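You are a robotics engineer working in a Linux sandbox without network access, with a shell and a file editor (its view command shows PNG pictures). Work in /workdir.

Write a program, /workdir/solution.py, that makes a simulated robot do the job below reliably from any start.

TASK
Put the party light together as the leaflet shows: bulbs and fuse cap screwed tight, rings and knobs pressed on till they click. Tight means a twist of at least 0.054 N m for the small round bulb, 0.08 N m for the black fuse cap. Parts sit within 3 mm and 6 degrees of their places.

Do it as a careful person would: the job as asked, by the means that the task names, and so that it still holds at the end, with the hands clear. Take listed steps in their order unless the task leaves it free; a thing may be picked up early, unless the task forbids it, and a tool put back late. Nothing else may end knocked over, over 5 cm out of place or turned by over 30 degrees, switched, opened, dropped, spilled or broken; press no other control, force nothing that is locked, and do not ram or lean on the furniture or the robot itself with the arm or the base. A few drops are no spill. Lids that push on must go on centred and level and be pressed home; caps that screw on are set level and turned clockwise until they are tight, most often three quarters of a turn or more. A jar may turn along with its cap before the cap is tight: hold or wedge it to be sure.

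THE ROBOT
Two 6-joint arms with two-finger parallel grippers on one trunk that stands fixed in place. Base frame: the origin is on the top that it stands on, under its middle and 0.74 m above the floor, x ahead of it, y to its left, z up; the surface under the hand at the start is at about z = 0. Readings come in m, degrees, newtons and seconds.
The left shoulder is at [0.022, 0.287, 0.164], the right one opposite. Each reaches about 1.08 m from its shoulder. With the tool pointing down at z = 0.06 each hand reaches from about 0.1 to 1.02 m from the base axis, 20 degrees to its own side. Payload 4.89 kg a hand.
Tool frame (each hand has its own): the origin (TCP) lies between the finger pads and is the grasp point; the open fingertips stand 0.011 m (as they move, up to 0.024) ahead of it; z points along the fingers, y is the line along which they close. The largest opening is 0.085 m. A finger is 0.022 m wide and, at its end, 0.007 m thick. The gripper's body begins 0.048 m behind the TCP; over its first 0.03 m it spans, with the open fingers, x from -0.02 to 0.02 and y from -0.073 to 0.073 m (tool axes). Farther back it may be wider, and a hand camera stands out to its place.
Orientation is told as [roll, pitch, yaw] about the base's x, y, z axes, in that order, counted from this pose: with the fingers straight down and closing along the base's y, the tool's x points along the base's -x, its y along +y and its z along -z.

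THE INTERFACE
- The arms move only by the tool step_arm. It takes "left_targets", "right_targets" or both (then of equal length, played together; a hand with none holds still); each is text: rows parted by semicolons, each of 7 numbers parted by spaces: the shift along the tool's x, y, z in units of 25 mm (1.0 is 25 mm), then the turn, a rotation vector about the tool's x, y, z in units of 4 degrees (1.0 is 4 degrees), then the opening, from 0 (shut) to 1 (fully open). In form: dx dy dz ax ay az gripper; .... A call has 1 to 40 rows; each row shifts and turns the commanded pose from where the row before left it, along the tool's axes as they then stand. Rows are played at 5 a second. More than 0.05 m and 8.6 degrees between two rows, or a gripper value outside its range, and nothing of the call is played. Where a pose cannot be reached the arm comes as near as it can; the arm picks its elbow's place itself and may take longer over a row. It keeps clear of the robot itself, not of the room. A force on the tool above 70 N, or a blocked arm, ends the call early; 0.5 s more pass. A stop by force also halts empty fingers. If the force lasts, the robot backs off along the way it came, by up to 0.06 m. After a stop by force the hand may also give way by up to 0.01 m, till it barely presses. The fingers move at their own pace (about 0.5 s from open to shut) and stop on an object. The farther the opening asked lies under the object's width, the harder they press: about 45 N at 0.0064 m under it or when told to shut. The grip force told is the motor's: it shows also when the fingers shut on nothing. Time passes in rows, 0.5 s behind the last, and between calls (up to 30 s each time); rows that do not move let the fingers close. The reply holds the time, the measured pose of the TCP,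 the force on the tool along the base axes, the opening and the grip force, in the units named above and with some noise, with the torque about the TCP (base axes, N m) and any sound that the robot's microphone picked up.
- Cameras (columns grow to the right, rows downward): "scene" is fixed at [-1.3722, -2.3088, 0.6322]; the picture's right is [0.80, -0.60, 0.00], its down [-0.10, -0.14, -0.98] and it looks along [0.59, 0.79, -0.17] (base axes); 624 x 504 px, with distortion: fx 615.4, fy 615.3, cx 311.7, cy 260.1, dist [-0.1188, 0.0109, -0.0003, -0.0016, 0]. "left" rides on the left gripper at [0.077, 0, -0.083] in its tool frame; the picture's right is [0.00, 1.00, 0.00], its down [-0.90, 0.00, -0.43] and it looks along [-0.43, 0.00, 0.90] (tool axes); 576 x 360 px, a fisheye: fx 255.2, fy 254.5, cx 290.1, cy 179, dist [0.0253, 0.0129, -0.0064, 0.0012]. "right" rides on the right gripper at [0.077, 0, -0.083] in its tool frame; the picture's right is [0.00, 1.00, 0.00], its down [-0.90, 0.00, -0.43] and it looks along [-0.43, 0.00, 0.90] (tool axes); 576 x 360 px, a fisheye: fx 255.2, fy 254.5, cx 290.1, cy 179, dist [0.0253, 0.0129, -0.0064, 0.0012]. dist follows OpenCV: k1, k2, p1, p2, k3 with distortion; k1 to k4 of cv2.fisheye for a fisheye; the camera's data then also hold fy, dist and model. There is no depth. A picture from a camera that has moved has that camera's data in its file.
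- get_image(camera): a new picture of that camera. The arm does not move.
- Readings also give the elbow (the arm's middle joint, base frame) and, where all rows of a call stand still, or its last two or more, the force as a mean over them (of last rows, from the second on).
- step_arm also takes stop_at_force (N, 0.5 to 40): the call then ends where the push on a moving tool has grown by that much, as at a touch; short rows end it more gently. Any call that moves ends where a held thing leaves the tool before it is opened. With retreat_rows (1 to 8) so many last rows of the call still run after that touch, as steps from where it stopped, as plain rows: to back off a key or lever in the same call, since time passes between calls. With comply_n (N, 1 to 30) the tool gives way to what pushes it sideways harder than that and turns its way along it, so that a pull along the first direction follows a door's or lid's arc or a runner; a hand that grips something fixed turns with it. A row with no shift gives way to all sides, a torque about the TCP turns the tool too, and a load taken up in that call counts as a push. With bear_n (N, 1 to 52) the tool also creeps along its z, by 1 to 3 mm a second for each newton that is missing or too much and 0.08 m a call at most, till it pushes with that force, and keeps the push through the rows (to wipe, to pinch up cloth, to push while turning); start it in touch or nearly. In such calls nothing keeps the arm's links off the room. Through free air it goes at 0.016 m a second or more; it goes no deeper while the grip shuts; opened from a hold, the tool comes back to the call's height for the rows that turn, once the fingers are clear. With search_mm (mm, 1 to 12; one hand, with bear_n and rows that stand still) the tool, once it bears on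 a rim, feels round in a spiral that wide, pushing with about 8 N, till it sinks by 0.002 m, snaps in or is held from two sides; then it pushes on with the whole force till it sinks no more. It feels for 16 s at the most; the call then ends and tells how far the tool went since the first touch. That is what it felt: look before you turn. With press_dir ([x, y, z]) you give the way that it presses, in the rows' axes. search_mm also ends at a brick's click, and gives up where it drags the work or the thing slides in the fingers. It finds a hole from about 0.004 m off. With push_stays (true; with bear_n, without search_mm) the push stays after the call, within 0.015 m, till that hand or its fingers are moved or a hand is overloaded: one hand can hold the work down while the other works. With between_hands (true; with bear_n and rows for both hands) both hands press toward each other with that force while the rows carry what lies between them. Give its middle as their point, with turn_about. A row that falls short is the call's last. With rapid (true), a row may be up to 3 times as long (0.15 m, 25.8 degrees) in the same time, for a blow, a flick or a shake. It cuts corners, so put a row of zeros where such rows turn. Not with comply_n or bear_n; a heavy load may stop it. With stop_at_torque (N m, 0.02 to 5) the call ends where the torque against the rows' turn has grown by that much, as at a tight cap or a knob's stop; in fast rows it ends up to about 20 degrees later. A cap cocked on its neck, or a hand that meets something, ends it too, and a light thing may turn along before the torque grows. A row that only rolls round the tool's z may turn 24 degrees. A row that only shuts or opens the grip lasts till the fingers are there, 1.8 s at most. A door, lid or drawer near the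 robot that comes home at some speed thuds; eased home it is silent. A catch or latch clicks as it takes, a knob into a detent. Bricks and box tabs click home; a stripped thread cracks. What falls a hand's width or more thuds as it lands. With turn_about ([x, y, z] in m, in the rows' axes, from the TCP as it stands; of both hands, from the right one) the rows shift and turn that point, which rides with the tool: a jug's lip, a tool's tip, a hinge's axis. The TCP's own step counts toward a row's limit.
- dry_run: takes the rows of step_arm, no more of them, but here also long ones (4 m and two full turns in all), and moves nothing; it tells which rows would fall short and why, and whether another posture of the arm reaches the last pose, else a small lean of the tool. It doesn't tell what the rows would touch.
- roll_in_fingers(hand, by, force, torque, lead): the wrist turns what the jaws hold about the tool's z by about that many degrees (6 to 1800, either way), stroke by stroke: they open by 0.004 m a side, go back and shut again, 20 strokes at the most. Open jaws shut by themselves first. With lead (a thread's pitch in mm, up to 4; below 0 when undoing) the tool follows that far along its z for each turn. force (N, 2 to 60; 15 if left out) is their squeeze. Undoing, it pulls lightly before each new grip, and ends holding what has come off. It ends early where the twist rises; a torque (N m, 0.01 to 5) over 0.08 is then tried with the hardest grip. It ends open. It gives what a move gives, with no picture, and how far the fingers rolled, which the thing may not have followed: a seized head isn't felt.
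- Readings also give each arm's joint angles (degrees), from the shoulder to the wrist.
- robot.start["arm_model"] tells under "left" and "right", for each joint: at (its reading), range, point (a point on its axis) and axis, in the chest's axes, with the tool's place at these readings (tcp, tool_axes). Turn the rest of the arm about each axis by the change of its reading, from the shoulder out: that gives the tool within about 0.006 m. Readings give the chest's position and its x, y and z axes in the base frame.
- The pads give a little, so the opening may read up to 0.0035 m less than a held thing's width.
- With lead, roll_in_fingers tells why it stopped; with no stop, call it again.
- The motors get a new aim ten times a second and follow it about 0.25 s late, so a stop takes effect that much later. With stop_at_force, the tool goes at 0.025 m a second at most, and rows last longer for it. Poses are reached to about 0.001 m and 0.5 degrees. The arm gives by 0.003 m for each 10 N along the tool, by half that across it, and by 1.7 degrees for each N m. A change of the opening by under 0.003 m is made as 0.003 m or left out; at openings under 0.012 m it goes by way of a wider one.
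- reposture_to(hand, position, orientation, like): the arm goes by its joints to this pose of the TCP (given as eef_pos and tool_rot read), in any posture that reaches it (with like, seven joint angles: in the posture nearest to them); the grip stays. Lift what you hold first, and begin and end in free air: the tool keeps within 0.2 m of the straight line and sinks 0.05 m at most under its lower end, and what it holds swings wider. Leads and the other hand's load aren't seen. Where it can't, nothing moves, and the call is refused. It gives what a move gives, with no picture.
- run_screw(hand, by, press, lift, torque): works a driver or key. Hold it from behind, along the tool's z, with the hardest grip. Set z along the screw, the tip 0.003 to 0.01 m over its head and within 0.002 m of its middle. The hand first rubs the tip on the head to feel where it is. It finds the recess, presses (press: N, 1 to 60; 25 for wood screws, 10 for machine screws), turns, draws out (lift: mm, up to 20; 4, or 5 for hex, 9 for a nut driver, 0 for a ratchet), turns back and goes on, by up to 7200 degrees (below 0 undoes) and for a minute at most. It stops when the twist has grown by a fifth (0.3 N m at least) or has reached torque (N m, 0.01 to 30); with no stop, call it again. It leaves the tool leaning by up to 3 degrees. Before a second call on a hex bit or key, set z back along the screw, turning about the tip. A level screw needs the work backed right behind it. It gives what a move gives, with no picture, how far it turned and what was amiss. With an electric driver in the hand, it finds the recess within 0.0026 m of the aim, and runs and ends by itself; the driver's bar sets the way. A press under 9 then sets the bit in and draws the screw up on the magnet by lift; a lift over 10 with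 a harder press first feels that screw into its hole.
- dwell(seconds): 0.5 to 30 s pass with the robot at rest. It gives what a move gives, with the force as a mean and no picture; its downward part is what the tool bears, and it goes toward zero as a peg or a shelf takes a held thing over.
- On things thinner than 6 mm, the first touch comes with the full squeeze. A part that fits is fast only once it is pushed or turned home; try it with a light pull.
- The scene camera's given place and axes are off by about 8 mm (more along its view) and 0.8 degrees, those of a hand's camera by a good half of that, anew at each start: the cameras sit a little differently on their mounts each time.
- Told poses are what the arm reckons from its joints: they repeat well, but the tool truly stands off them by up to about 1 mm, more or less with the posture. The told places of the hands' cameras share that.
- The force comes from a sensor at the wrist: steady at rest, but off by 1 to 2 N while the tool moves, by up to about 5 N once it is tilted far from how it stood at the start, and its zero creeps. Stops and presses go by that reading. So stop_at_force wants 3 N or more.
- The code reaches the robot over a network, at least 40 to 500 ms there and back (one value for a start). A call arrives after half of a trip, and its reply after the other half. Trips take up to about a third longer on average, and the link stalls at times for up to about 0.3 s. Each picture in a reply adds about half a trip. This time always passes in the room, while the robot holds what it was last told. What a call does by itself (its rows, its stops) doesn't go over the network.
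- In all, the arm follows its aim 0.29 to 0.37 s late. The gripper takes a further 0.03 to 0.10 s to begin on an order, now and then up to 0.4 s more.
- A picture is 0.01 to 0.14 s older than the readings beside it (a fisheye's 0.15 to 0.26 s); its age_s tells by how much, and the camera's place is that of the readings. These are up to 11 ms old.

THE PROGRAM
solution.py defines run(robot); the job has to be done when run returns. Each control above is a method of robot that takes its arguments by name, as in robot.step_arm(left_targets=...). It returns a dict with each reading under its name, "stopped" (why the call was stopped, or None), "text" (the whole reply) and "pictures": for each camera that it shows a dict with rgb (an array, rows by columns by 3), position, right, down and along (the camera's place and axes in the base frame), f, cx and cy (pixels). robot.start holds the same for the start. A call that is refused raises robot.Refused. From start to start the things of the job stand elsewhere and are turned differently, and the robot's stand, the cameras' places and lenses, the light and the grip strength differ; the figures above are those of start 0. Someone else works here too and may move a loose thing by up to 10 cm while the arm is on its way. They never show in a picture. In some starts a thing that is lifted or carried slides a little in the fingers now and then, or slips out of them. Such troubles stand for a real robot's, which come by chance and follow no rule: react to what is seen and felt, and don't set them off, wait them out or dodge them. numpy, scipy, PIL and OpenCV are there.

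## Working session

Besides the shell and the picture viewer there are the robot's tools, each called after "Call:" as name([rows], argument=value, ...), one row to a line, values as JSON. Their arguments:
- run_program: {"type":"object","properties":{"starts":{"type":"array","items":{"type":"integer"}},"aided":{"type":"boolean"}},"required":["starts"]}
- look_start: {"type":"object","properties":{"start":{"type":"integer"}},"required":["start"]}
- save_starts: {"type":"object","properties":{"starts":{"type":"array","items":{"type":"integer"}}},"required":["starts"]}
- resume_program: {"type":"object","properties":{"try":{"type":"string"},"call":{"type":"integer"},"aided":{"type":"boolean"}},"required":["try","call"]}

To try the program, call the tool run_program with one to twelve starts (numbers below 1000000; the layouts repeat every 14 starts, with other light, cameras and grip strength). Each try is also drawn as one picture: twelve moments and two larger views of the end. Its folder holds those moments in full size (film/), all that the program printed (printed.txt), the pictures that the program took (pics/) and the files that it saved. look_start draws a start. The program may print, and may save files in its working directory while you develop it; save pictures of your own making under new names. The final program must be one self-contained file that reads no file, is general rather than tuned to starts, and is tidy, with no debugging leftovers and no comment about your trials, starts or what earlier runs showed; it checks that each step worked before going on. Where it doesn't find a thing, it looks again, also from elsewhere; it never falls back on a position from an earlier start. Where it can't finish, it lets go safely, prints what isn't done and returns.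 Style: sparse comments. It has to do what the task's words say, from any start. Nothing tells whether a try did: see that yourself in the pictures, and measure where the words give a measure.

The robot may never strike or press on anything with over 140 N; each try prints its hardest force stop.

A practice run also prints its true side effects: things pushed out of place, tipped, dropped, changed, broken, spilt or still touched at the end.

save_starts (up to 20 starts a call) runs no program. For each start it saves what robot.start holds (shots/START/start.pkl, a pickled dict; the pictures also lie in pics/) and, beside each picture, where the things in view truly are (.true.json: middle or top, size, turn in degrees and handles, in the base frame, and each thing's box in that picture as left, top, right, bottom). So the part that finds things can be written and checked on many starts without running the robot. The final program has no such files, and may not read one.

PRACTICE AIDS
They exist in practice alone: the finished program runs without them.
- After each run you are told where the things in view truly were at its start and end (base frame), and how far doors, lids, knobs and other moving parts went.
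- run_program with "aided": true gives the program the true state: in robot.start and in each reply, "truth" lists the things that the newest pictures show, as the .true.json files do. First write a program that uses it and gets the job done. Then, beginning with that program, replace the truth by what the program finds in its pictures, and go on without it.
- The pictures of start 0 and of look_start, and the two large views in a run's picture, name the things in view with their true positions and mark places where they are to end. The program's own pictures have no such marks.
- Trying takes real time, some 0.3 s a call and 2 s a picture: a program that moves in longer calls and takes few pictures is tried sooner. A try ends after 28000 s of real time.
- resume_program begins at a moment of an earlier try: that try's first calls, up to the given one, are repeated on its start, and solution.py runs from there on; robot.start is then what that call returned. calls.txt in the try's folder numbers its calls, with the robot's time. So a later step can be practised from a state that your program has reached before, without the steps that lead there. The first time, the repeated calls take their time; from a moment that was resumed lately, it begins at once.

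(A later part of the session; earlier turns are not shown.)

```bash
cd /workdir; cat src/job.py
```

```text
@dataclass(frozen=True)
class Fit:
    """How a kind of part goes into its place; heights are those of its shape's origin above the panel."""

    foot: float  # fingertips above its underside
    entry: float  # where it begins to go on
    rest: float  # where it is let go
    play: float  # how much higher it may come to rest
    shows: float  # the share of its outline that a picture bears out once it is there


FITS = {
    "reflector": Fit(0.003, 0.02, 0.006, 0.0032, 0.45),
    "bulb": Fit(0.0, 0.05, 0.0435, 0.0017, 0.45),
    "dome": Fit(0.013, 0.048, 0.006, 0.005, 0.5),
    "ring": Fit(0.003, 0.05, 0.0013, 0.004, 0.36),
    "fuse": Fit(0.023, 0.022, 0.0, 0.008, 0.4),
    "cap": Fit(0.008, 0.023, 0.0174, 0.0025, 0.28),
    "knob": Fit(0.005, 0.014, 0.0032, 0.004, 0.45),
}
SQUEEZE, SPARE, RELEASE = 0.005, 0.017, 0.012
HALF_FINGER, STEEPEST, CLEAR_Z = 0.011, 46, 0.125
# Hand poses for the overview: x, y to the hand's own side, yaw of the left hand.
SURVEY = ((0.5, 0.16, 0), (0.5, 0.5, 0), (0.52, 0.46, -150), (0.52, 0.17, -170), (0.32, 0.15, -170), (0.2, 0.16, -175),
          (0.3, 0.15, -90), (0.36, 0.42, -135), (0.3, 0.66, -100), (0.34, 0.6, 0), (0.26, 0.17, 0))
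STEPS = ([(kind, spot, colour) for kind in ("reflector", "bulb", "dome", "ring") for colour, spot in LAMPS.items()]
         + [("fuse", HOLDER, None), ("cap", HOLDER, None)] + [("knob", spot, None) for spot in SHAFTS])


def grasp_pose(part, yaw, pitch):
    """The pose in which the jaws take the part; the yaw counts from its axis if it lies."""
    shape, foot = part.shape, FITS[part.kind].foot
    R = tool_axes(yaw + part.lies * azimuth(part.axis), pitch)
    tilt, sin, cos = np.clip(pitch / 25, -1, 1), abs(np.sin(np.radians(pitch))), np.cos(np.radians(pitch))
    if part.kind == "bulb":
        return part.p - R @ [-0.004 * tilt, 0, 0.018], R
    tips = R[:, 2] * tip_reach(shape.width)
    if part.lies:
        toward_hand = -np.sign(part.axis @ R[:, 2]) if pitch else 1.0
        along = min(foot, 0.01) + HALF_FINGER * cos - 0.5 * shape.top
        depth = min(0.8 * shape.radius, 0.015) - HALF_FINGER * sin
        return part.middle + toward_hand * along * part.axis - depth * UP - tips, R
    aside = 0.006 * abs(tilt)
    if part.is_upset:
        aside = min(aside, max((shape.radius - 0.002) / cos - HALF_FINGER, 0.0))
    return part.middle + (foot + (HALF_FINGER - aside) * sin - 0.5 * shape.top) * UP + np.sign(pitch) * aside * R[:, 0] - tips, R


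def grasps(part):
    """The ways to take a part: yaw, pitch and cost. The dear ones only serve to move it to a better spot."""
    if part.lies:
        yaws, pitches = ((0, -15, 15, -30, 30, -45, 45), (40, 33, 25, 12, 0, -15, -25)) if part.kind == "bulb" else \
            ((0,), (58, 52, 47, 30, 15, 0, -15, -30))
        for yaw, back, pitch in product(yaws, (0, 180), pitches):
            slant = lean(part.seen_from(grasp_pose(part, yaw + back, pitch)))
            good = slant < STEEPEST + 2 and abs(yaw) <= 15
            yield yaw + back, pitch, abs(yaw) + (slant - 35 if good else 100 + abs(pitch))
    elif part.is_upset:
        yield from ((yaw, pitch, 100 * (pitch == 0)) for yaw in YAWS for pitch in (-30, 60, 0))
    else:
        yield from ((yaw, pitch, abs(pitch) + 5 * (pitch < 0)) for yaw in YAWS for pitch in (40, 33, 25, 12, 0, -15, -25))


def lowest_tip(pose, width):
    corners = [[x, y, tip_reach(width)] for x in (-HALF_FINGER, HALF_FINGER) for y in (-width / 2 - 0.007, width / 2 + 0.007)]
    return pose[0][2] + (corners @ pose[1][2]).min()


def lean(held):
    return np.degrees(np.arccos(np.clip(-held.axis[2], -1, 1)))


def setting_pose(held, p, yaw, axis=UP):
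    """The pose that puts the held part's origin at p, with its axis as given when yaw is zero."""
    now = TOOL_DOWN @ held.axis
    R = turn(UP, yaw) @ turn(unit(np.cross(now, axis)), np.degrees(np.arccos(np.clip(now @ axis, -1, 1)))) @ TOOL_DOWN
    return p - R @ held.p, R


def ways_to_rest(held):
    """The held part as it can be put on the table at the origin, best way first."""
    ahead = azimuth(TOOL_DOWN @ held.axis)
    ways = [resting(held.kind, (0, 0), tilt, ahead + back, held.colour)
            for tilt in held.shape.tilts for back in ((0, 180) if tilt % 180 else (0,))]
    poses = [setting_pose(held, part.p, 0, part.axis) for part in ways]
    fine = [part for part, pose in zip(ways, poses) if pose[1][2, 2] < -0.4 and lowest_tip(pose, held.shape.width) > 0]
    hanging = held.carried((np.zeros(3), TOOL_DOWN))
    return fine or [replace(hanging, p=hanging.p - point(hanging.middle, min(ball[2] - ball[3] for ball in hanging.balls())))]


class Job:
    def __init__(self, robot):
        self.rig = Rig(robot)
        self.arms = self.rig.arms
        self.world = World(self.arms)
        self.planner = Planner(self.world, self.arms)
        self.refusals = Counter()  # how often an arm didn't get to a spot
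        self.wary = set()  # kinds of which a part may have fallen over

    # Looking

    def survey(self):
        """Looks over the whole table with both hands and maps it."""
        views = {arm: [] for arm in self.arms}
        self.rig.move_both([at_least(arm.aim, 0.32) for arm in self.arms])
        for x, y, yaw in SURVEY:
            self.rig.move_both([(np.array([x, side * y, 0.3]), tool_axes(side * yaw)) for side in (1, -1)])
            for arm in self.arms:
                arm.parked = False
                views[arm].append(arm.look())
        results = {arm: calibrate(views[arm], arm.mount) for arm in self.arms}
        if not any(results.values()):
            raise Stuck("the case isn't in sight")
        for arm, result in results.items():
            note(f"calibration {arm.hand} {result and np.round(np.hstack(result) * 1000, 1)}")  #D
            if result and self.world.overview is None:
                arm.mount = result[0]
            for view in views[arm]:
                view.remount(arm.mount)
        self.world.case = max(filter(None, results.values()), key=lambda result: result[2])[1]
        self.world.map_table([view for arm in self.arms for view in views[arm]])
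        note(" ".join(f"{p.name}({p.p[0]:.2f},{p.p[1]:.2f}){p.score:.2f}" for p in self.world.parts), f"doubts {len(self.world.doubts)} news {np.round(self.world.news, 2).tolist()}")  #D
        return views

    def survey_again(self):
        self.planner.retire()
        for arm in self.arms:
            arm.opening = 0.085
            if not arm.parked:
                raise Stuck(f"the {arm.hand} arm doesn't get clear of the table")
        self.survey()

    def calibrate_closely(self, arm, views):
        """Measures the camera's mount again, now with close views of the panel from several sides."""
        for x, yaw, pitch in ((-0.08, 90, 0), (0.0, 30, 0), (0.08, 90, 20), (0.05, 160, 0), (-0.03, -90, 0)):
            p = on_case(self.world.case, x, 0.0, 0.1)
            options = [Option(arm, [(p, tool_axes(np.degrees(self.world.case[3]) + yaw + off, pitch))], abs(off)) for off in (0, -30, 30)]
            if self.planner.arrive(options, 0.085):
                views = views + [arm.look()]
        result = calibrate(views, arm.mount)
        note(f"calibration {arm.hand} {len(views)} {result and np.round(np.hstack(result) * 1000, 1)}")  #D
        if result:
            arm.mount, self.world.case = result[:2]

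    def looks_at(self, xy):
        """Close views of a place on the table, each from another side."""
        yaws = []
        while True:
            options = []
            for arm, yaw, pitch in product(self.arms, YAWS[::2], (-15, 0, 25)):
                R = tool_axes(yaw, pitch)
                alike = sum(60 * np.cos(np.radians(yaw - other)) for other in yaws)
                options.append(Option(arm, [(point(xy, 0.0) - CLEAR_Z * R[:, 2], R)], alike + pitch / 2 + self.distance(arm, xy), (yaw,)))
            option = self.planner.arrive(options, 0.085)
            if option is None:
                return
            yaws.append(option.tag[0])
            yield option.arm.look()

    def inspect(self, xy, kind, colour):
        """Looks closely at a place; gives the part of this kind there if it was told apart in all its ways of resting."""
        world, looks = self.world, self.looks_at(xy)
        views = list(islice(looks, 1))
        if views:
            world.update(views, xy - 0.1, xy + 0.1)
        if not views or kind not in self.wary or recognise(kind, colour, xy, views).score < 0.15:
            return None
        part = recognise(kind, colour, xy, views + list(islice(looks, 2)))
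        note(f"   recognised {part.name} {np.round(part.middle, 3)} {np.round(part.axis, 2)} {part.score:.2f}")  #D
        rivals = [other.score for other in world.parts if other.overlaps(part) and other.name != part.name]
        if part.score < max(rivals + [LIKELY]) or world.is_taken(part.middle):
            return None
        world.add(part)
        return part

    def locate(self, kind, colour):
        """The surest part of this kind; searches the table if none is known."""
        world = self.world
        for again in (False, True):
            if again:
                self.wary.add(kind)
                self.survey_again()
                world.doubts = world.news + world.doubts
            while world.doubts and not world.matches(kind, colour, SURE):
                note(f"   search {kind} at {world.doubts[0]}")  #D
                part = self.inspect(world.doubts.pop(0), kind, colour)
                if part is not None and part.score > SURE:
                    return part
            for part in sorted(world.matches(kind, colour), key=lambda part: -part.score):
                if kind in self.wary and not part.in_block:
                    part = self.inspect(part.middle[:2], kind, colour)
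                if part is not None:
                    return part
        raise Stuck(f"no {kind} is to be found")

    def look_for(self, kind, colour, near):
        """Finds a part that was lost near this place, by what has changed on the table."""
        self.wary.add(kind)
        self.survey_again()
        for xy in sorted(self.world.news, key=lambda xy: np.linalg.norm(xy - near[:2]))[:5]:
            part = self.inspect(xy, kind, colour)
            if part is not None:
                return part
        return None

    def glance(self, part, view):
        """The part as this picture shows it, or None if it isn't there."""
        world = self.world
        if part.in_block:
            if not world.sight_block([view]):
                part.score = 0.0
        elif part.is_upset:
            seen = appraise(part, [view])
            world.parts.remove(part)
            world.parts.append(seen if seen.score > LIKELY else replace(part, score=0.0))
        else:
            world.update([view], part.p[:2] - 0.13, part.p[:2] + 0.13)
        same = [other for other in world.matches(part.kind, part.colour) if np.linalg.norm(other.p - part.p) < 0.015]
        note(f"   glance {[(np.round((o.p - part.p)[:2] * 1000, 1), round(o.score, 2)) for o in same]}")  #D
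        return same[0] if same else None

    def confirm(self, part, views):
        """The part fitted to two close pictures, or None if the later one doesn't show it."""
        if part.in_block:
            return self.glance(part, views[-1])
        seen = appraise(part, views, 0.003)
        note(f"   confirm {np.round((seen.p - part.p)[:2] * 1000, 1)} {angle_between(seen.R, part.R):.1f} {seen.score:.2f} {seen.fitted(views[1:]).score:.2f}")  #D
        if seen.score < 0.15 or seen.fitted(views[-1:]).score < 0.2:
            return None
        self.world.parts[self.world.parts.index(part)] = seen
        return seen

    # Taking and setting down

    @staticmethod
    def distance(arm, p):
        return 25 * np.linalg.norm(p[:2] - arm.chain.base[:2])

    def setting_options(self, arm, held, spot):
        fit, case = FITS[held.kind], self.world.case
        for yaw in YAWS:
            poses = [setting_pose(held, on_case(case, *spot, z), yaw) for z in (max(fit.entry + 0.04, 0.08), fit.entry + 0.008, fit.rest)]
            facing = heading(yaw) @ unit(on_case(case, 0.5 * spot[0], BAR_Y) - on_case(case, *spot))
            yield Option(arm, poses, 8 * facing * np.sign(spot[1]), (yaw,))

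    def handicap(self, arm, held, spot):
        """The cost of leaving it to this arm to set a part in that is held like this."""
        solids = self.world.solids(spot)
        able = any(self.planner.rate([option], held.shape.width + RELEASE, solids) for option in self.setting_options(arm, held, spot))
        return 150 * (not able) + 60 * self.refusals[arm, spot]

    @staticmethod
    def usual_hold(part):
        part = resting(part.kind, (0, 0), 77 if part.kind == "bulb" else 0)
        return part.seen_from(grasp_pose(part, 0, 40 * part.lies))

    def grasp_options(self, part, spot):
        for arm in self.arms:
            handicaps = {None: self.handicap(arm, self.usual_hold(part), spot)}
            for yaw, pitch, cost in grasps(part):
                pose = grasp_pose(part, yaw, pitch)
                way = pitch if cost < 100 and part.axis[2] > -0.7 else None
                if way not in handicaps:
                    handicaps[way] = self.handicap(arm, part.seen_from(pose), spot)
                cost += min(handicaps[way], handicaps[None] + (50 if part.is_upset else 150)) + self.distance(arm, part.p)
                yield Option(arm, [at_least(pose, CLEAR_Z), self.hover(part, pose), pose], cost, (yaw, pitch))

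    @staticmethod
    def hover(part, pose, gap=0.016):
        return lifted(pose, part.height + gap - lowest_tip(pose, part.shape.width))

    def take(self, part, spot):
        """Picks the part up; gives the arm that holds it, or None."""
        world, opening = self.world, part.shape.width + SPARE
        world.make_room(part)
        option = self.planner.arrive(self.grasp_options(part, spot), opening, part)
        if option is None:
            note(f"   no way to {part.name} {part.p}")  #D
            part.score *= 0.6
            return None
        arm = option.arm
        note(f"take {part.name} {np.round(part.p, 3)} {arm.hand} {option.tag}")  #D
        views = [arm.look()]
        part = self.glance(part, views[0])
        if part is None or self.planner.gaps(arm, grasp_pose(part, *option.tag), opening, world.solids(part))[0] < 0.001:
            return None
        arm.go(self.hover(part, grasp_pose(part, *option.tag)), 0.005, stop_at_force=10)
        seen = self.confirm(part, views + [arm.look()])
        self.confirmed(seen)  #D
        if seen is not None and self.grasp(arm, seen, grasp_pose(seen, *option.tag)):
            world.parts.remove(seen)
            arm.go(lifted(arm.aim, 0.03), 0.008)
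        arm.go(at_least(arm.aim, CLEAR_Z), 0.02)
        if arm.held is None:
            seen = self.glance(seen or part, arm.look())
            if seen is not None:
                seen.score *= 0.7
            return None
        return arm

    def grasp(self, arm, part, pose):
        opening = arm.opening
        arm.go(self.hover(part, pose, 0.008))
        arm.go(pose, 0.003, stop_at_force=6)
        if not arm.at(pose, 0.002):
            return False
        arm.grip(part.shape.width - SQUEEZE)
        held = part.seen_from(arm.pose)
        held.p[1] = 0.0
        arm.held = held
        note(f"   grip {arm.width} {arm.reads('grip_force')}")  #D
        if not arm.holds():
            arm.held = None
            arm.grip(opening)
        elif part.kind == "bulb":
            arm.held = on_brass(held.carried(arm.pose), [arm.look()]).seen_from(arm.pose)
        self.gripped(arm)  #D
        return arm.held is not None

    @staticmethod
    def let_go(arm):
        arm.grip(arm.held.shape.width + RELEASE)
        arm.held = None
        arm.rise(max(CLEAR_Z - arm.aim[0][2], 0.045))

    def lay_down(self, arm, taker):
        """Puts the held part on a free spot of the table, where the taker can take it anew."""
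        held, world = arm.held, self.world
        opening, solids = held.shape.width + SPARE, world.solids()
        options = []
        for (spot, room), yaw, (rank, way) in product(world.free_spots(), YAWS[::2], enumerate(ways_to_rest(held))):
            pose = setting_pose(held, spot + turn(UP, yaw) @ way.p, yaw, way.axis)
            laid = held.carried(pose)
            again = grasp_pose(laid, 0, 40 if held.kind == "bulb" else 52) if laid.lies else grasp_pose(laid, yaw, 0)
            awkward = min(self.planner.gaps(taker, again, opening, solids)[:2]) < 0.005
            cost = 60 * rank + 100 * awkward + 20 * np.linalg.norm((spot - arm.aim[0])[:2]) - 400 * min(room, 0.07)
            options.append(Option(arm, [at_least(pose, CLEAR_Z), pose], cost))
        option = self.planner.arrive(options, opening)
        if option is None:
            raise Stuck(f"there is no room to put the {held.name} down")
        pose = option.poses[-1]
        note(f"   lay down at {np.round(pose[0], 3)} axis {np.round(held.carried(pose).axis, 2)} tool {np.round(pose[1][:, 2], 2)}")  #D
        arm.go(lifted(pose, 0.02), 0.015)
        arm.go(lifted(pose, -0.001), 0.0015, stop_at_force=3)
        world.add(replace(held.carried(pose), score=1.0))
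        if held.kind != "bulb":
            self.wary.add(held.kind)
        self.let_go(arm)

    def come_to(self, spot, options, opening):
        """Arrives over a spot of the panel by one of options(), making sure that the case is where it was thought to be."""
        world = self.world
        for _ in range(3):
            expected = on_case(world.case, *spot)
            option = self.planner.arrive(options(), opening, spot)
            if option is None:
                return None
            if not self.sight(option.arm):
                option.arm.rise(0.12)
                self.sight(option.arm)
            elif np.linalg.norm(on_case(world.case, *spot) - expected) < 0.006:
                return option
        raise Stuck("the case isn't where it was")

    def sight(self, arm):
        """Checks the case and the held part by a picture; False if the case doesn't show."""
        view = arm.look()
        if arm.held is not None:
            carried = arm.held.carried(arm.pose)
            seen = as_held(carried, arm.pose[1], view)
            if seen is not carried:
                note(f"   SWUNG {angle_between(seen.R, carried.R):.0f} {np.round((seen.middle - carried.middle) * 1000)}")  #D
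                arm.held = seen.seen_from(arm.pose)
            view.cover(seen.outline(view.p)[0])
        return self.world.sight_case(view)

    def seat(self, arm, spot):
        """Brings the held part into its place on the panel; False if it doesn't get there."""
        held, world, fit = arm.held, self.world, FITS[arm.held.kind]
        if lean(held) > STEEPEST + 5:
            return False
        option = self.come_to(spot, lambda: self.setting_options(arm, held, spot), held.shape.width + RELEASE)
        self.refusals[arm, spot] += option is None
        if option is None or arm.held is not held:
            return False
        note(f"   seat {option.tag}")  #D

        def pose_at(z):
            return setting_pose(held, on_case(world.case, *spot, z), *option.tag)

        def above_rest():
            return held.carried(arm.pose).p[2] - PANEL_Z - fit.rest

        arm.go(pose_at(fit.entry + 0.008), 0.012)
        for _ in range(2):
            self.sight(arm)
            self.gripped(arm, "hand")  #D
            if arm.held is not held:
                break
            arm.go(pose_at(fit.entry + 0.003))
            touched = arm.go(pose_at(fit.rest - 0.004), MM, stop_at_force=3)["stopped"]
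            note(f"   down {above_rest() * 1000:.1f} {arm.reads('wrist_force')}")  #D
            for _ in range(2):
                if above_rest() > fit.play:
                    arm.play([arm.aim], bear_n=3, search_mm=4, press_dir=list(-arm.aim[1][2]))
                    note(f"   felt {above_rest() * 1000:.1f} {arm.reads('wrist_force')}")  #D
            if touched and above_rest() < fit.play:
                return True
            arm.go(lifted(arm.aim, max(fit.entry + 0.008 - fit.rest - above_rest(), 0.005)), 0.005)
        arm.rise(0.04)
        return False

    def is_in_place(self, arm, kind, spot):
        """Whether the part that the arm has just let go shows in its place, from here or from straight above."""
        fit = FITS[kind]
        if np.linalg.norm((arm.aim[0] - on_case(self.world.case, *spot))[:2]) > 0.06:
            return False
        for again in (False, True):
            if again:
                arm = self.come_over(spot, fit.rest + SHAPES[kind].top + 0.03, 0.085)[0]
            views = [arm.look()]
            seen = Part(kind, on_case(self.world.case, *spot, fit.rest), np.eye(3)).swept(views, 0.002)[0].fitted(views)
            note(f"   seen {np.round((seen.p - on_case(self.world.case, *spot))[:2] * 1000, 1)} {seen.score:.2f}")  #D
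            self.released(arm)  #D
            if seen.score > fit.shows:
                return True
        return False

    # Making fast

    def come_over(self, spot, z, opening, sweep=0):
        """Brings an empty, upright hand over a spot of the panel; gives the arm and the pose at height z."""
        def options():
            for arm, yaw in product(self.arms, YAWS):
                poses = [(on_case(self.world.case, *spot, z), tool_axes(yaw - off)) for off in range(0, sweep + 1, 40)]
                if np.ptp([arm.chain.chart(*pose)[5] for pose in poses]) < sweep + 1:
                    yield Option(arm, [lifted(poses[0], 0.045), *poses], 10 * arm.parked, (yaw,))

        option = self.come_to(spot, options, opening)
        if option is None:
            raise Stuck("no hand gets there")
        return option.arm, (on_case(self.world.case, *spot, z), tool_axes(*option.tag))

    def screw(self, spot, z, opening, force, torque, lead):
        arm, pose = self.come_over(spot, z, opening, 160)
        arm.go(lifted(pose, 0.03))
        arm.go(pose, 0.004, stop_at_force=6)
        tight = False
        for _ in range(4):
            reply = self.rig.call("roll_in_fingers", hand=arm.hand, by=1440, force=force, torque=torque, lead=lead)
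            arm.settle()
            arm.opening = opening
            tight = "torque asked for" in (reply["stopped"] or "")
            note(f"   rolled {reply.get('fingers rolled')} {reply['stopped']} z {(arm.pose[0][2] - self.world.case[2]) * 1000:.1f}")  #D
            if tight or reply["stopped"]:
                break
            arm.play(arm.arc(arm.aim, (point(pose[0], arm.aim[0][2]), pose[1])))
        arm.grip(opening)
        arm.rise(0.06)
        self.released(arm, "fast")  #D
        return tight

    def press(self, spot, z, opening, pressing, snaps):
        """Presses till a snap is heard; snaps is how many were heard before this part was set on."""
        arm, pose = self.come_over(spot, z, opening)
        arm.go(lifted(pose, 0.008), 0.005, stop_at_force=6)
        arm.grip(pressing)
        arm.go(lifted(pose, -0.002), 0.002, stop_at_force=4)
        note(f"   touch z {(arm.pose[0][2] - self.world.case[2]) * 1000:.1f}")  #D
        for push in (30, 42, 52):
            arm.play([arm.aim] * 6, bear_n=push)
            note(f"   press {push} {self.rig.snaps > snaps} z {(arm.pose[0][2] - self.world.case[2]) * 1000:.1f}")  #D
            if self.rig.snaps > snaps:
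                break
        arm.go(lifted(pose, 0.008), 0.004)
        arm.grip(opening)
        arm.rise(0.05)
        self.released(arm, "fast")  #D
        return self.rig.snaps > snaps

    def make_fast(self, kind, spot, snaps):
        if kind == "bulb":
            return self.screw(spot, 0.055, 0.04, 15, 0.1, 2.5)
        if kind == "cap":
            return self.screw(spot, 0.0495, 0.04, 20, 0.15, 1.6)
        if kind == "ring":
            return self.press(spot, 0.035, 0.062, 0.05, snaps)
        if kind == "knob":
            return self.press(spot, 0.045, 0.0, 0.0, snaps)
        return True

    # The whole

    def fit_part(self, kind, spot, colour):
        colour, part, stack = colour if kind == "dome" else None, None, self.world.stacks[spot]
        for _ in range(12):
            snaps = self.rig.snaps
            try:
                arm, part = self.take(part or self.locate(kind, colour), spot), None
                if arm is None:
                    continue
                if not self.seat(arm, spot):
                    usual = self.usual_hold(arm.held)
                    self.lay_down(arm, min((arm, arm.other), key=lambda taker: self.handicap(taker, usual, spot)))
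                    continue
            except Slipped as slip:
                arm = slip.args[0]
                note(f"   LOST {arm.width} at {arm.pose[0]}")  #D
            self.let_go(arm)
            last = arm.aim[0]
            stack.append((SHAPES[kind].radius, FITS[kind].rest + SHAPES[kind].top))
            placed = self.is_in_place(arm, kind, spot)
            if placed and any(self.make_fast(kind, spot, snaps) for _ in range(2)):
                return
            part = self.look_for(kind, colour, last)
            if placed and part is None:
                raise Stuck(f"the {kind} doesn't come fast")
            stack.pop()
        raise Stuck(f"the {kind} doesn't go in")

    def clear_away(self):
        """Puts down what is still held and takes the arms away from the work."""
        for arm in self.arms:
            try:
                if arm.held is not None:
                    self.lay_down(arm, arm)
            except Slipped:
                arm.held = None
            except Stuck as trouble:
                print(f"Still in the {arm.hand} hand: {trouble}.")
        if self.world.room is not None:
            self.planner.retire()


def run(robot):
    job, left = Job(robot), list(STEPS)
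    try:
        views = job.survey()
        for arm in job.arms:
            job.calibrate_closely(arm, views[arm])
        while left:
            note(f"== {left[0][0]} {left[0][2]} t={job.rig.reading['time']} call {job.rig.count}")  #D
            job.fit_part(*left[0])
            left.pop(0)
    except (Stuck, robot.Refused) as trouble:
        print(f"Stopped: {trouble}. Not done:", ", ".join(f"{colour or ''} {kind}".strip() for kind, _, colour in left))
    job.clear_away()
    finish(job, left)  #D
```

```bash
cd /workdir; cat src/arm.py src/world.py src/plan.py
```

```text
def angle_between(A, B):
    return np.degrees(np.linalg.norm(cv2.Rodrigues(A.T @ B)[0]))


def part_way(A, B, share):
    return A @ cv2.Rodrigues(cv2.Rodrigues(A.T @ B)[0] * share)[0]


def straight(start, goal, step=0.03):
    n = int(np.ceil(max(1, np.linalg.norm(goal[0] - start[0]) / step, angle_between(start[1], goal[1]) / 8)))
    return [(start[0] + (goal[0] - start[0]) * t, part_way(start[1], goal[1], t)) for t in np.arange(1, n + 1) / n]


def lifted(pose, rise):
    return pose[0] + rise * UP, pose[1]


def at_least(pose, z):
    return lifted(pose, max(z - pose[0][2], 0.0))


def hand_balls(width):
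    """The gripper and its camera as balls (x, y, z, radius) in the tool frame."""
    y, z = width / 2, tip_reach(width)
    finger = [(x, y + 0.004, z - 0.004, 0.0045) for x in (-0.007, 0, 0.007)]
    finger += [(x, y + out, z - back, r) for x in (-0.006, 0.006) for out, back, r in
               ((0.005, 0.013, 0.006), (0.006, 0.024, 0.007), (0.008, 0.036, 0.01))]
    finger += [(0, y + 0.015, z - 0.053, 0.019), (0, y / 2 + 0.024, z / 2 - 0.072, 0.025)]
    body = [(0, 0, -0.1, 0.044), (0, 0, -0.135, 0.044), (*CAMERA, 0.026), (0.05, 0, -0.115, 0.026)]
    return np.array(finger + [(a, -b, c, r) for a, b, c, r in finger] + body)


def beads(capsules):
    return np.vstack([np.linspace([*a, r], [*b, r], 2 + int(np.linalg.norm(b - a) / 0.04)) for a, b, r in zip(*capsules)])


def capsule_gap(balls, capsules):
    a, b, r = capsules
    offset, axis = balls[:, None, :3] - a, b - a
    share = np.clip((offset * axis).sum(-1) / ((axis**2).sum(-1) + 1e-12), 0, 1)
    return (np.linalg.norm(offset - share[..., None] * axis, axis=-1) - r - balls[:, 3:]).min()


class Slipped(Exception):
    """A held part has left the fingers."""


class Arm:
    """One arm; keeps track of the pose that it was last told, since rows count from there."""

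    def __init__(self, rig, hand):
        self.rig, self.hand = rig, hand
        self.chain = Chain(hand, rig.robot.start["arm_model"][hand])
        self.aim, self.opening, self.mount = self.pose, 0.085, np.zeros(6)
        self.held = None  # the part between the fingers, in the tool frame
        self.parked = False

    def reads(self, name):
        return np.array(self.rig.reading[f"{self.hand}_{name}"])

    @property
    def pose(self):
        return self.reads("eef_pos"), Rotation.from_euler("xyz", self.reads("tool_rot"), degrees=True).as_matrix() @ TOOL_DOWN

    @property
    def width(self):
        return float(self.reads("gripper_width"))

    @property
    def other(self):
        return next(arm for arm in self.rig.arms if arm is not self)

    def capsules(self, pose):
        """The whole arm with its hand, roughly."""
        p, R = pose
        hand = (p + np.array([[0, 0, -0.1], CAMERA]) @ R.T, p + np.array([[0, 0, -0.04], CAMERA]) @ R.T, np.array([0.075, 0.03]))
        return joined(self.chain.links(self.chain.chart(p, R))[0], hand)

    def arc(self, start, goal, least=1):
        """Poses that lead from start to goal by turning the joints evenly."""
        a, b = self.chain.chart(*start), self.chain.chart(*goal)
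        n = least
        while True:
            poses = [self.chain.pose(c) for c in np.linspace(a, b, n + 1)]
            excess = max(max(np.linalg.norm(u[0] - v[0]) / 0.04, angle_between(u[1], v[1]) / 8.2) for u, v in zip(poses, poses[1:]))
            if excess <= 1:
                return poses[1:]
            n = int(n * excess) + 1

    def rows(self, poses):
        (p, R), rows = self.aim, []
        for q, Q in poses:
            turned = np.degrees(Rotation.from_matrix(R.T @ Q).as_rotvec())
            rows.append([*(R.T @ (q - p) / 0.025), *(turned / 4), np.clip(self.opening / 0.085, 0, 1)])
            p, R = q, Q
        return {f"{self.hand}_targets": ";".join(" ".join(f"{value:.5f}" for value in row) for row in rows)}

    def settle(self, target=None):
        p, R = self.pose
        if target is None or np.linalg.norm(p - target[0]) > 0.0012 or angle_between(R, target[1]) > 0.45:
            self.aim = p, R
        else:
            self.aim = target[0] + 0.3 * (p - target[0]), part_way(target[1], R, 0.3)

    def at(self, pose, within=0.003):
        return bool(np.linalg.norm(self.pose[0] - pose[0]) < within and angle_between(self.pose[1], pose[1]) < 2)

    def play(self, poses, **options):
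        """Plays the poses and rests at the last; gives the reply of the last call."""
        poses = [*poses, *poses[-1:] * 2]
        while True:
            now, poses = poses[:40], poses[40:]
            reply = self.rig.call("step_arm", **self.rows(now), **options)
            lost = self.held is not None and not self.holds()
            cut = lost or reply["stopped"] is not None or "out of reach" in reply["text"]
            if cut or not poses:
                self.settle(None if cut or "bear_n" in options else now[-1])
                if lost:
                    raise Slipped(self)
                return reply
            self.aim = now[-1]

    def go(self, goal, step=0.03, **options):
        return self.play(straight(self.aim, goal, step), **options)

    def rise(self, height):
        goal = lifted(self.aim, height)
        if self.go(goal, 0.015)["stopped"]:
            self.go(goal, 0.015)

    def grip(self, width):
        self.opening = width
        self.rig.call("step_arm", **self.rows([self.aim]))

    def holds(self):
        return abs(self.width - self.held.shape.width) < 0.003 and self.reads("grip_force") > 5

    def can_follow(self, poses):
        picked = [poses[i] for i in np.unique(np.linspace(0, len(poses) - 1, 40).round().astype(int))]
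        verdict = self.rig.robot.dry_run(**self.rows(picked))["text"]
        if "every row is in reach" not in verdict: note("   dry", self.hand, np.round(self.chain.chart(*poses[-1]), 2), np.round(self.other.chain.chart(*self.other.aim), 2), verdict[:330].replace("\n", " | "))  #D
        return "every row is in reach" in verdict

    def look(self):
        picture = self.rig.call("get_image", camera=self.hand)["pictures"][self.hand]
        own = self.chain.links(self.chain.chart(*self.pose))[0]
        view = View(picture, self.pose[0], self.mount, self.width, joined(MAST, own, self.other.capsules(self.other.pose)))
        self.rig.keep(view, picture, self)  #D
        return view


class Rig:
    def __init__(self, robot):
        self.robot, self.reading, self.snaps = robot, robot.start, 0
        self.arms = [Arm(self, hand) for hand in HANDS]

    def call(self, name, **arguments):
        reply = getattr(self.robot, name)(**arguments)
        if "left_eef_pos" in reply or "right_eef_pos" in reply:
            self.reading = {**self.reading, **reply}
        self.snaps += any(line.startswith("heard") and "snap" in line for line in reply["text"].splitlines())
        self.log(name, arguments, reply)  #D
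        return reply

    def move_both(self, goals):
        n = max(len(arm.arc(arm.aim, goal)) for arm, goal in zip(self.arms, goals)) + 1
        paths = [arm.arc(arm.aim, goal, n) + [goal] * 2 for arm, goal in zip(self.arms, goals)]
        for i in range(0, n + 2, 40):
            left, right = (arm.rows(path[i: i + 40]) for arm, path in zip(self.arms, paths))
            reply = self.call("step_arm", **left, **right)
            for arm, path in zip(self.arms, paths):
                arm.aim = path[i: i + 40][-1]
            if reply["stopped"]:
                break
        for arm, goal in zip(self.arms, goals):
            arm.settle(goal)


TABLE_LOW, TABLE_HIGH = np.array([-0.06, -0.72]), np.array([0.7, 0.8])
TALL = 0.11
LAMPS = {colour: (x, LAMP_Y) for colour, x in LAMP_X.items()}


class World:
    """What is known of the table: the case and what is on it, the block, the loose parts and all the rest."""

    def __init__(self, arms):
        self.feet = [post(arm.chain.base, 0.076, 0.1) for arm in arms] + [post((0, 0), 0.045, 0.03)]
        self.case = self.block = self.clutter = self.filled = self.room = self.overview = None
        self.parts, self.doubts, self.news = [], [], []
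        self.stacks = {spot: [(0.026, 0.006), (0.008, 0.02)] for spot in LAMPS.values()}
        self.stacks.update({spot: [(0.008, 0.02)] for spot in (*SHAFTS, HOLDER)})

    def fixed(self, sink=0.0):
        rows = [(*self.case[:2], self.case[3], 0.18, 0.075, 0.0, PANEL_Z - sink)]
        return rows + ([] if self.block is None else [(*self.block, 0.12, 0.025, 0.0, BLOCK_TOP)])

    def solids(self, without=None):
        """Everything known on the table, but for one loose part or one spot of the panel."""
        rows = self.fixed(0.006 if without in self.stacks else 0.0)
        for spot, stack in self.stacks.items():
            rows += [post(on_case(self.case, *spot), r, PANEL_Z + top) for r, top in stack if spot != without]
        return Solids(rows + [post(ball, ball[3], part.height) for part in self.parts if part is not without for ball in part.balls()])

    def is_taken(self, points):
        """Whether any of these places belongs to the robot or to a big thing."""
        points = np.atleast_2d(points)[:, :3] * [1, 1, 0]
        taken = (Solids(self.fixed() + self.feet).distance(points) < 0.004) | (at_voxels(self.clutter, points) > 0.5)
        return taken.any() or (self.room is not None and at_voxels(self.room, points + TALL * UP).min() < 0.005)

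    def free_spots(self):
        """Places on the table with room around them, and how much."""
        spots = level_grid((0.15, -0.45), (0.5, 0.6), 0.02, 0.0).reshape(-1, 3)
        room = np.minimum(Solids(list(self.solids().rows) + self.feet).distance(spots), at_voxels(self.room, spots + 0.03 * UP))
        found = []
        for i in np.argsort(-room):
            if room[i] > 0.035 and all(np.linalg.norm(spots[i] - other) > 0.09 for other, _ in found):
                found.append((spots[i], room[i]))
        return found

    def map_table(self, views):
        """Maps the table from the views of a survey, and lists the places that deserve a closer look."""
        first = self.overview is None
        self.place_block(find_block(views, TABLE_LOW, TABLE_HIGH))
        shadows = [(*foot[:5], foot[5] + 0.07, foot[6]) for foot in self.feet] + [(-0.1, 0, 0, 0.15, 0.6, 0, 0.1)]
        if first:
            self.clutter = ndimage.binary_dilation(strangers(views, Solids(self.fixed() + shadows), 0.048)).astype(float)
        self.update(views, TABLE_LOW, TABLE_HIGH)
        known = [(*row[:5], 0.02, row[6]) for row in self.fixed()]
        known += [post(part.middle, part.shape.radius + 0.005, 0.02) for part in self.parts if part.score > SURE]
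        if first:
            self.filled = carve(views, strangers(views, Solids(known + shadows), 0.024))
            self.room = distances(self.filled)
            self.parts = [part for part in self.parts if part.in_block or not self.is_taken(part.middle)]
        else:
            grid = level_grid(TABLE_LOW, TABLE_HIGH, 0.002, 0.006)
            fresh = cv2.GaussianBlur(novelty(views, self.overview, grid).astype(np.float32), (0, 0), 3)
            self.news = [xy for xy in summits(grid, fresh, 0.12, 20) if not self.is_taken(point(xy, 0))]
        self.overview = views
        covered = strangers(views, Solids(known + self.feet), 0.008).astype(np.float32)
        lone = cv2.GaussianBlur(covered, (0, 0), 1.5) - cv2.GaussianBlur(covered, (0, 0), 5)
        self.doubts = []
        for xy in [part.p[:2] for part in self.parts if part.score < SURE] + summits(FLOOR_PLAN, lone * (self.clutter == 0), 0.1, 4):
            on_table = (xy > TABLE_LOW).all() and (xy < TABLE_HIGH).all() and not self.is_taken(point(xy, 0))
            if on_table and all(np.linalg.norm(xy - other) > 0.06 for other in self.doubts):
                self.doubts.append(xy)

    def place_block(self, block):
        """Takes over a new sighting of the block; the fuse goes with it as long as it hasn't been taken out."""
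        if block is None:
            return
        if self.block is None or any(part.in_block for part in self.parts):
            fuse = Part("fuse", point(block, FUSE_FOOT) + 0.1 * heading(np.degrees(block[2])), np.eye(3), score=0.5)
            self.parts = [part for part in self.parts if not part.in_block] + [fuse]
        self.block = block

    def sight_block(self, views):
        """Corrects the block's pose by close pictures; False if they don't show it."""
        block, agreement = fit_outline(views, block_outline, self.block, (5, 3, 2), np.array([0.005, 0.005, 0.03]))
        note(f"   block {np.round((block - self.block) * 1000, 1)} {agreement:.2f}")  #D
        if agreement < 0.33:
            block = find_block(views[-1:], self.block[:2] - 0.26, self.block[:2] + 0.26)
        self.place_block(block)
        return block is not None

    def make_room(self, part):
        """Takes a part that was mapped as something else out of the things to keep clear of."""
        if at_voxels(self.room, point(part.middle, ROOM_LOW[2])[None])[0] < 0:
            near = np.linalg.norm(VOXELS[..., :2] - part.middle[:2], axis=-1) < part.shape.radius + 0.025
            self.filled[near & (VOXELS[..., 2] < TALL)] = False
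            self.room = distances(self.filled)

    def update(self, views, low, high):
        """Brings the loose parts between low and high up to date."""
        def shows(part):
            inside = (part.p[:2] > low).all() and (part.p[:2] < high).all()
            in_view = any(view.sees(part.middle + part.shape.radius * AROUND).mean() > 0.8 for view in views)
            return inside and in_view and part.kind != "fuse" and not part.is_upset

        shown = [part for part in self.parts if shows(part)]
        hidden = [part for part in self.parts if part not in shown]
        fresh = [part for part in guesses(views, low, high) if not self.is_taken(part.balls())]
        found = surest(appraise(part, views) for part in shown + fresh)
        found = [part for part in found if not any(part.overlaps(other) for other in hidden)]
        unclear = [replace(part, score=0.5 * part.score) for part in shown if not any(part.overlaps(other) for other in found)
                   and bareness(views, point(part.p, 0.0) + 0.7 * part.shape.radius * AROUND[None]).mean() < 0.6]
        self.parts = hidden + found + unclear

    def add(self, part):
        self.parts = [other for other in self.parts if not part.overlaps(other)] + [part]

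    def matches(self, kind, colour, least=LIKELY):
        return [part for part in self.parts if (part.kind, part.colour) == (kind, colour) and part.score > least]

    def sight_case(self, view):
        """Corrects the case's pose by one picture; False if the picture doesn't show it."""
        for searched in (False, True):
            start = find_case([view])[0] if searched else self.case
            if start is None:
                break
            masked = copy(view)
            masked.open = view.open.copy()
            for spot, stack in self.stacks.items():
                for r, top in stack:
                    masked.cover(on_case(start, *spot) + np.vstack([r * AROUND, r * AROUND + top * UP]))
            case, agreement = fit_outline([masked], panel_outline, start, (5, 2.5, 1.5), np.array([0.003, 0.003, 0.0002, 0.02]))
            note(f"   case {np.round((case - self.case) * 1000, 1)} {agreement:.2f}")  #D
            if agreement > 0.45:
                self.case = np.append(point(case, PANEL_Z), case[3])
                return True
        return False


TRAVEL_HEIGHTS = (0.12, 0.16, 0.2, 0.26, 0.33)
PARKING = [np.array([swing, reach, 0.3, 0.0, 90.0, 0.0]) for swing, reach in ((-55, 0.33), (-90, 0.3), (-130, 0.38), (-160, 0.48))]
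WALL_X, BETWEEN_ARMS = 0.705, 0.035
YAWS = range(-180, 180, 15)


class Stuck(Exception):
    """A step that can't be done."""


@dataclass
class Option:
    """A way to do something: the poses that it needs, the first being where the arm arrives."""

    arm: Arm
    poses: list
    cost: float = 0.0
    tag: tuple = ()


class Planner:
    def __init__(self, world, arms):
        self.world, self.arms = world, arms
        self.pillars = {arm: joined(MAST, [part[:2] for part in arm.other.capsules(arm.other.aim)]) for arm in arms}

    def gaps(self, arm, pose, opening, solids, load=None):
        """The room left at this pose to the known things and to everything else, and the arm as balls."""
        links, allowed = arm.chain.links(arm.chain.chart(*pose))
        hand = hand_balls(opening) if load is None else np.vstack([hand_balls(opening), load.balls()])
        hand[:, :3] = pose[0] + hand[:, :3] @ pose[1].T
        wrist, rest = beads([part[7:] for part in links]), beads([part[2:7] for part in links])
        balls = np.vstack([hand, wrist, rest])
        centres, radii = balls[:, :3], balls[:, 3]
        others = [(at_voxels(self.world.room, centres) + np.maximum(centres[:, 2] - ROOM_HIGH[2], 0) - radii).min() + 0.004,
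                  (centres[:, 2] - radii)[radii > 0.015].min() - 0.005, WALL_X - (centres[:, 0] + radii).max(),
                  capsule_gap(np.vstack([hand, wrist]), [part[:4] for part in links]) - 0.02, capsule_gap(balls, self.pillars[arm])]
        return (solids.distance(centres) - radii).min(), min(others) if allowed else -1.0, balls

    @staticmethod
    def berth(arm, pose):
        """The arm at this pose as capsules, widened from its shoulder on by the room that the other one leaves it."""
        a, b, r = arm.capsules(pose)
        return a, b, r + BETWEEN_ARMS * (np.arange(len(r)) > 2)

    def routes(self, arm, goal, other):
        """Clear paths for the arm to the goal, past the other arm's berth: the lowest one of each sort."""
        solids, opening, chain = self.world.solids(), max(arm.width, arm.opening), arm.chain

        def gaps(pose, load=None):
            known, others, balls = self.gaps(arm, pose, opening, solids, load)
            return np.array([known, min(others, capsule_gap(balls, other))])

        least = np.min([gaps(arm.aim), gaps(goal), [0.005, 0.014]], 0) - 0.004
        for rises_first, reach in ((True, None), (True, 0.33), (True, 0.5), (False, 0.33)):
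            for z in TRAVEL_HEIGHTS:
                ends = at_least(arm.aim, z * rises_first), at_least(goal, z)
                charts = [chain.chart(*pose) for pose in ends]
                stops = [ends[0], *(chain.pose([c[0], reach, max(c[2], z), 0.0, 90.0, c[5]]) for c in charts if reach), ends[1]]
                level = [pose for a, b in zip(stops, stops[1:]) for pose in arm.arc(a, b)]
                up, down = straight(arm.aim, ends[0]), straight(ends[1], goal)
                if all((gaps(pose, arm.held) > [0.015, least[1]]).all() for pose in level[::-1]) and \
                        all((gaps(pose) > least).all() for pose in up + down):
                    yield up + level + down
                    break

    @staticmethod
    def follow(arm, paths, then=()):
        """Moves the arm along the first of the paths that it can follow, along with the poses that come then."""
        path = next((path for path in paths if arm.can_follow([*path, *then])), None)
        if path is None:
            return False
        arm.parked = False
        return arm.play(path)["stopped"] is None and arm.at(path[-1])

    def park(self, arm, chart):
        arrived = self.follow(arm, self.routes(arm, arm.chain.pose(chart), self.berth(arm.other, arm.other.aim)))
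        arm.parked |= arrived
        return arrived

    def rate(self, options, opening, solids):
        """The options that are clear of the table's things, best first, each with the arm's balls."""
        rated = []
        for option in options:
            gap, balls = 1.0, []
            for pose in reversed(option.poses):
                *here, body = self.gaps(option.arm, pose, opening, solids)
                gap, balls = min(gap, *here), balls + [body]
                if gap < 0.002:
                    break
            else:
                roll = [option.arm.chain.chart(*pose)[5] for pose in (option.arm.aim, option.poses[0])]
                cost = option.cost + 3000 * max(0.015 - gap, 0) + 0.03 * abs(roll[0] - roll[1]) + 3 * option.arm.parked
                rated.append((cost, option, np.vstack(balls)))
        return [entry[1:] for entry in sorted(rated, key=lambda entry: entry[0])]

    def reach(self, option, balls):
        """Moves the other arm out of the way and this one to the option's first pose."""
        arm, idle = option.arm, option.arm.other
        places = [(None, self.berth(idle, idle.aim))] * idle.parked + [(c, self.berth(idle, idle.chain.pose(c))) for c in PARKING]
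        for chart, other in sorted(places, key=lambda place: -min(capsule_gap(balls, place[1]), 0.045)):
            paths, trial = tee(self.routes(arm, option.poses[0], other))
            if capsule_gap(balls, other) > 0.005 and any(trial) and (chart is None or self.park(idle, chart)):
                return self.follow(arm, paths, option.poses)
        return False

    def retire(self):
        """Takes both arms out of the way."""
        for raised, arm in product((False, False, True), self.arms):
            if raised and not arm.parked:
                arm.go(at_least(arm.aim, 0.3), 0.02, stop_at_force=15)
            if not arm.parked:
                any(self.park(arm, chart) for chart in PARKING)

    def arrive(self, options, opening, without=None):
        """Takes an arm to the best option that works; None if none does."""
        rated = self.rate(options, opening, self.world.solids(without))[:60]
        for afresh in (False, True) if rated else ():
            if afresh:
                self.retire()
            for option, balls in rated:
                if option.arm.held is None:
                    option.arm.opening = opening
                if self.reach(option, balls):
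                    return option
        return None
```

```bash
cd /workdir; ls runs | tail -15; grep -n -v '^dry' runs/031_start160/printed.txt | cut -c1-170 | sed -n 1,140p
```

```text
028_start145
028_start146
030_start140
030_start141
030_start143
030_start146
031_start147
031_start148
031_start149
031_start150
031_start151
031_start152
031_start153
031_start157
031_start160
1:left 0 sim 1677.7 real 2254
```

```bash
cd /workdir; ls runs/031_start160; cat src/dbg.py; cat tmp/summ.py
```

```text
calls.txt
film
film.png
log.txt
notes.txt
pics
printed.txt
solution.py
views.pkl


import pickle, time, sys
np.set_printoptions(suppress=True, linewidth=200)
NOTES = open('notes.txt', 'w'); LOG = open('log.txt', 'w'); KEPT = []; T0 = time.time()
def note(*a):
    print(*a, file=NOTES, flush=True)
def _log(self, name, kw, r):
    self.count += 1
    LOG.write(f'## {self.count} {name} { {k:(v if not isinstance(v,str) else v[-60:]) for k,v in kw.items()} }\n' + r['text'] + '\n'); LOG.flush()
    extra = ' | '.join(l for l in r['text'].split('\n') if not l.startswith(('head pan', 'left_', 'right_', 'chest', 'time', 'left joints', 'right joints', 'fingers rolled', 'strokes')))
    if extra and name != 'get_image': note(f'   [{self.count} {name[:4]}] {extra[:260]}')
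def _keep(self, view, picture, arm):
    KEPT.append(dict(n=len(KEPT), call=self.count, hand=arm.hand, tcp=view.tcp, width=view.width, mount=arm.mount, capsules=view.capsules, pose=arm.pose,
                     held=arm.held and (arm.held.kind, arm.held.p, arm.held.R, arm.held.colour), picture={k: (cv2.imencode('.png', v)[1] if k == 'rgb' else v) for k, v in picture.items()},
                     case=WORLD[0].case if WORLD else None, truth=self.reading.get('truth'), stage=sys._getframe(2).f_code.co_name, step=STEP[:],
                     parts=[(p.kind, p.p, p.R, p.colour, p.score) for p in WORLD[0].parts]))
    with open('views.pkl', 'ab') as f: pickle.dump(KEPT[-1], f)
    KEPT[-1] = None
    note(f'   pic {len(KEPT) - 1} {sys._getframe(2).f_code.co_name}') if sys._getframe(2).f_code.co_name != 'survey' else None
Rig.log, Rig.keep, Rig.count = _log, _keep, 0
WORLD = []; STEP = []
_wi = World.__init__
def _winit(self, arms): _wi(self, arms); WORLD.append(self)
World.__init__ = _winit
def finish(job, left):
    print('left', len(left), 'sim', job.rig.reading['time'], 'real', round(time.time() - T0))
_run = run
def run(robot):
    import traceback
    try: _run(robot)
    except Exception:
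        note(traceback.format_exc()); print('CRASH', traceback.format_exc().splitlines()[-1])
_fp = Job.fit_part
def _fit_part(self, *a):
    STEP[:] = a
    return _fp(self, *a)
Job.fit_part = _fit_part

NAMES = dict(reflector='reflector', bulb='bulb', dome='lamp dome', ring='dome ring', fuse='cartridge fuse', cap='fuse cap', knob='knob')
def true_of(job, part):
    tr = job.rig.reading.get('truth') or []
    if isinstance(tr, dict): tr = tr.get('things', [])
    mid = part.p + part.R[:, 2] * (-0.0085 if part.kind == 'bulb' else part.shape.top / 2)
    c = [t for t in tr if NAMES[part.kind] in t['name'] and 'centre' in t]
    if not c: return None, None
    t = min(c, key=lambda t: np.linalg.norm(t['centre'] - mid))
    return np.array(t['centre']) - mid, t
def _confirmed(self, seen):
    if seen is None: return
    d, t = true_of(self, seen)
    if d is not None: note(f"   TRUE table {np.round(d * 1000, 1)} tilt {t['tilt']}")
def _gripped(self, arm, label='grip'):
    if arm.held is None: return
    if label == 'grip' and arm.held.kind != 'bulb' and 'truth' in self.rig.reading: arm.look()
    d, t = true_of(self, arm.held.carried(arm.pose))
    if d is not None: note(f"   TRUE {label} {np.round(d @ arm.pose[1] * 1000, 1)} tilt {t['tilt']}")
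def _released(self, arm, label='set'):
    if 'truth' not in self.rig.reading: return
    if label != 'set': arm.look()
    kind, spot, colour = STEP
    part = Part(kind, on_case(self.world.case, *spot, FITS[kind].rest), np.eye(3), colour)
    d, t = true_of(self, part)
    if d is not None: note(f"   TRUE {label} {np.round(d * 1000, 1)} tilt {t['tilt']}")
Job.confirmed, Job.gripped, Job.released = _confirmed, _gripped, _released
import sys,re,glob
import numpy as np
def steps(f):
    cur=None
    for l in open(f):
        l=l.rstrip()
        if l.startswith('=='):
            if cur: yield cur
            cur=[l]
        elif cur is not None: cur.append(l)
    if cur: yield cur
def short(l):
    l=re.sub(r'np.float64|array|TRUE |believed ','',l); l=re.sub(r'\s+',' ',l).replace('[ ','[').replace(' ]',']').replace('tilt ','t').replace('the twist at the wrist rose to the torque asked for','T')
    if l.startswith((' down',' felt')): l=l.split('[')[0]
    if 'doubts' in l: l='SURVEY '+l[l.index('doubts'):]
    return l.strip()
def odd(st):
    t='\n'.join(st)
    if t.count('take ')!=1+('bulb' in st[0] and t.count('lay down')==1) or 'LOST' in t or 'Trace' in t or t.count(' down ')>1 or 'search' in t or 'leant' in t or 'blocked' in t or t.count('touch z')>1 or t.count('felt')>1 or 'SWUNG' in t or t.count('seen [')>1 or 'no way' in t or re.search(r'case \[[^\]]*[^.\d]([3-9]|\d\d)\.[^\]]* \S+ +\S+ *\]',t) or re.search(r'(down|felt) -[2-9]',t) or re.search(r'seen \[.*\] 0\.[0-3]',t): return True
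    for m in re.finditer(r'TRUE (hand|set|grip|fast) \[(.*?)\] tilt (\d+)',t):
        if np.abs(np.array(m[2].split(),float)[:2]).max()>2.4 or (m[1]!='grip' and int(m[3])>3): return True
    return False
if __name__=='__main__':
  for f in sorted(glob.glob(f'/workdir/runs/{sys.argv[1]}*/notes.txt')):
    print('#',f.split('/')[-2])
    for st in steps(f):
        if (len(sys.argv)>4 or odd(st)) and (len(sys.argv)<3 or re.search(sys.argv[2],st[0])):
            L=[short(l) for l in st if not re.match(r'\s+(pic|case|dry|glance \[\(|TRUE table|confirm|grip 0|\[\d+ )|calibration|      ',l) or 'leant' in l or 'blocked' in l]
            L=[re.sub(r'search \w+ at .*','S',l) for l in L]
            print(' '.join(L).replace('S S','SS').replace('S S','SS')[:int(sys.argv[3]) if len(sys.argv)>3 else 700])
```

```bash
cd /workdir; awk '/^== bulb green/,/^== bulb yellow|^== bulb blue|^== dome/' runs/031_start160/notes.txt | grep -v ' dry ' | cut -c1-260 | head -70
```

```text
== bulb green t=613.5 call 207
take bulb [ 0.152 -0.317  0.012] left (195, 25)
   pic 69 take
   glance [(array([0.6, 1.7]), np.float64(0.85))]
   pic 70 take
   confirm [-0.  0.] 0.4 0.84 0.81
   grip 0.0247 25.3
   pic 71 grasp
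   lay down at [ 0.153 -0.272  0.03 ] axis [-0.94  0.25  0.22] tool [-0.39  0.11 -0.91]
   [224 step] stopped in row 17 (left hand): the force on the tool changed by as much as was asked; the commanded pose now lies on the row's line, as far along as the tool got
take bulb [ 0.15  -0.27   0.012] left (0, 40)
   pic 72 take
   glance [(array([1.4, 1.8]), np.float64(0.92))]
   pic 73 take
   confirm [-0.1 -0.1] 0.0 0.90 0.84
   grip 0.0244 25.2
   pic 74 grasp
   pic 75 sight
   case [ 0.7  0.2 -0.   0. ] 0.87
   seat (-45,)
   pic 76 sight
   case [ 0.2 -0.1 -0.  -0.6] 0.92
   [242 step] stopped in row 8 (left hand): the force on the tool changed by as much as was asked; the commanded pose now lies on the row's line, as far along as the tool got
   down 4.3 [ 0.6 -1.6 -1.3]
   [243 step] left hand out of reach, approached as far as the arm can: row 3 (row 3: the arm would meet the robot's body; short by 0.0 m and 0.0 degrees) | the left tool went since the first touch: [-0.0064, 0.0019, -0.012]
   felt -7.2 [-2.4 -0.6 -7.9]
   pic 77 is_in_place
   seen [-2.2 -1.4] 0.23
   pic 78 sight
   case [-0.4  3.1 -0.  15.7] 0.16
   case [-11.2   9.7  -0.  -29. ] 0.98
   pic 79 sight
   case [-0.2  0.1 -0.3 -0.6] 0.97
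   pic 80 is_in_place
   seen [-1.   0.2] 0.67
   pic 81 sight
   case [ 0.3 -0.1 -0.1  1. ] 0.98
   rolled 1050.0 None z 48.5
   [258 roll] stopped: the twist at the wrist rose to the torque asked for
   rolled 8.0 the twist at the wrist rose to the torque asked for z 48.9
== bulb blue t=828.0 call 260
```

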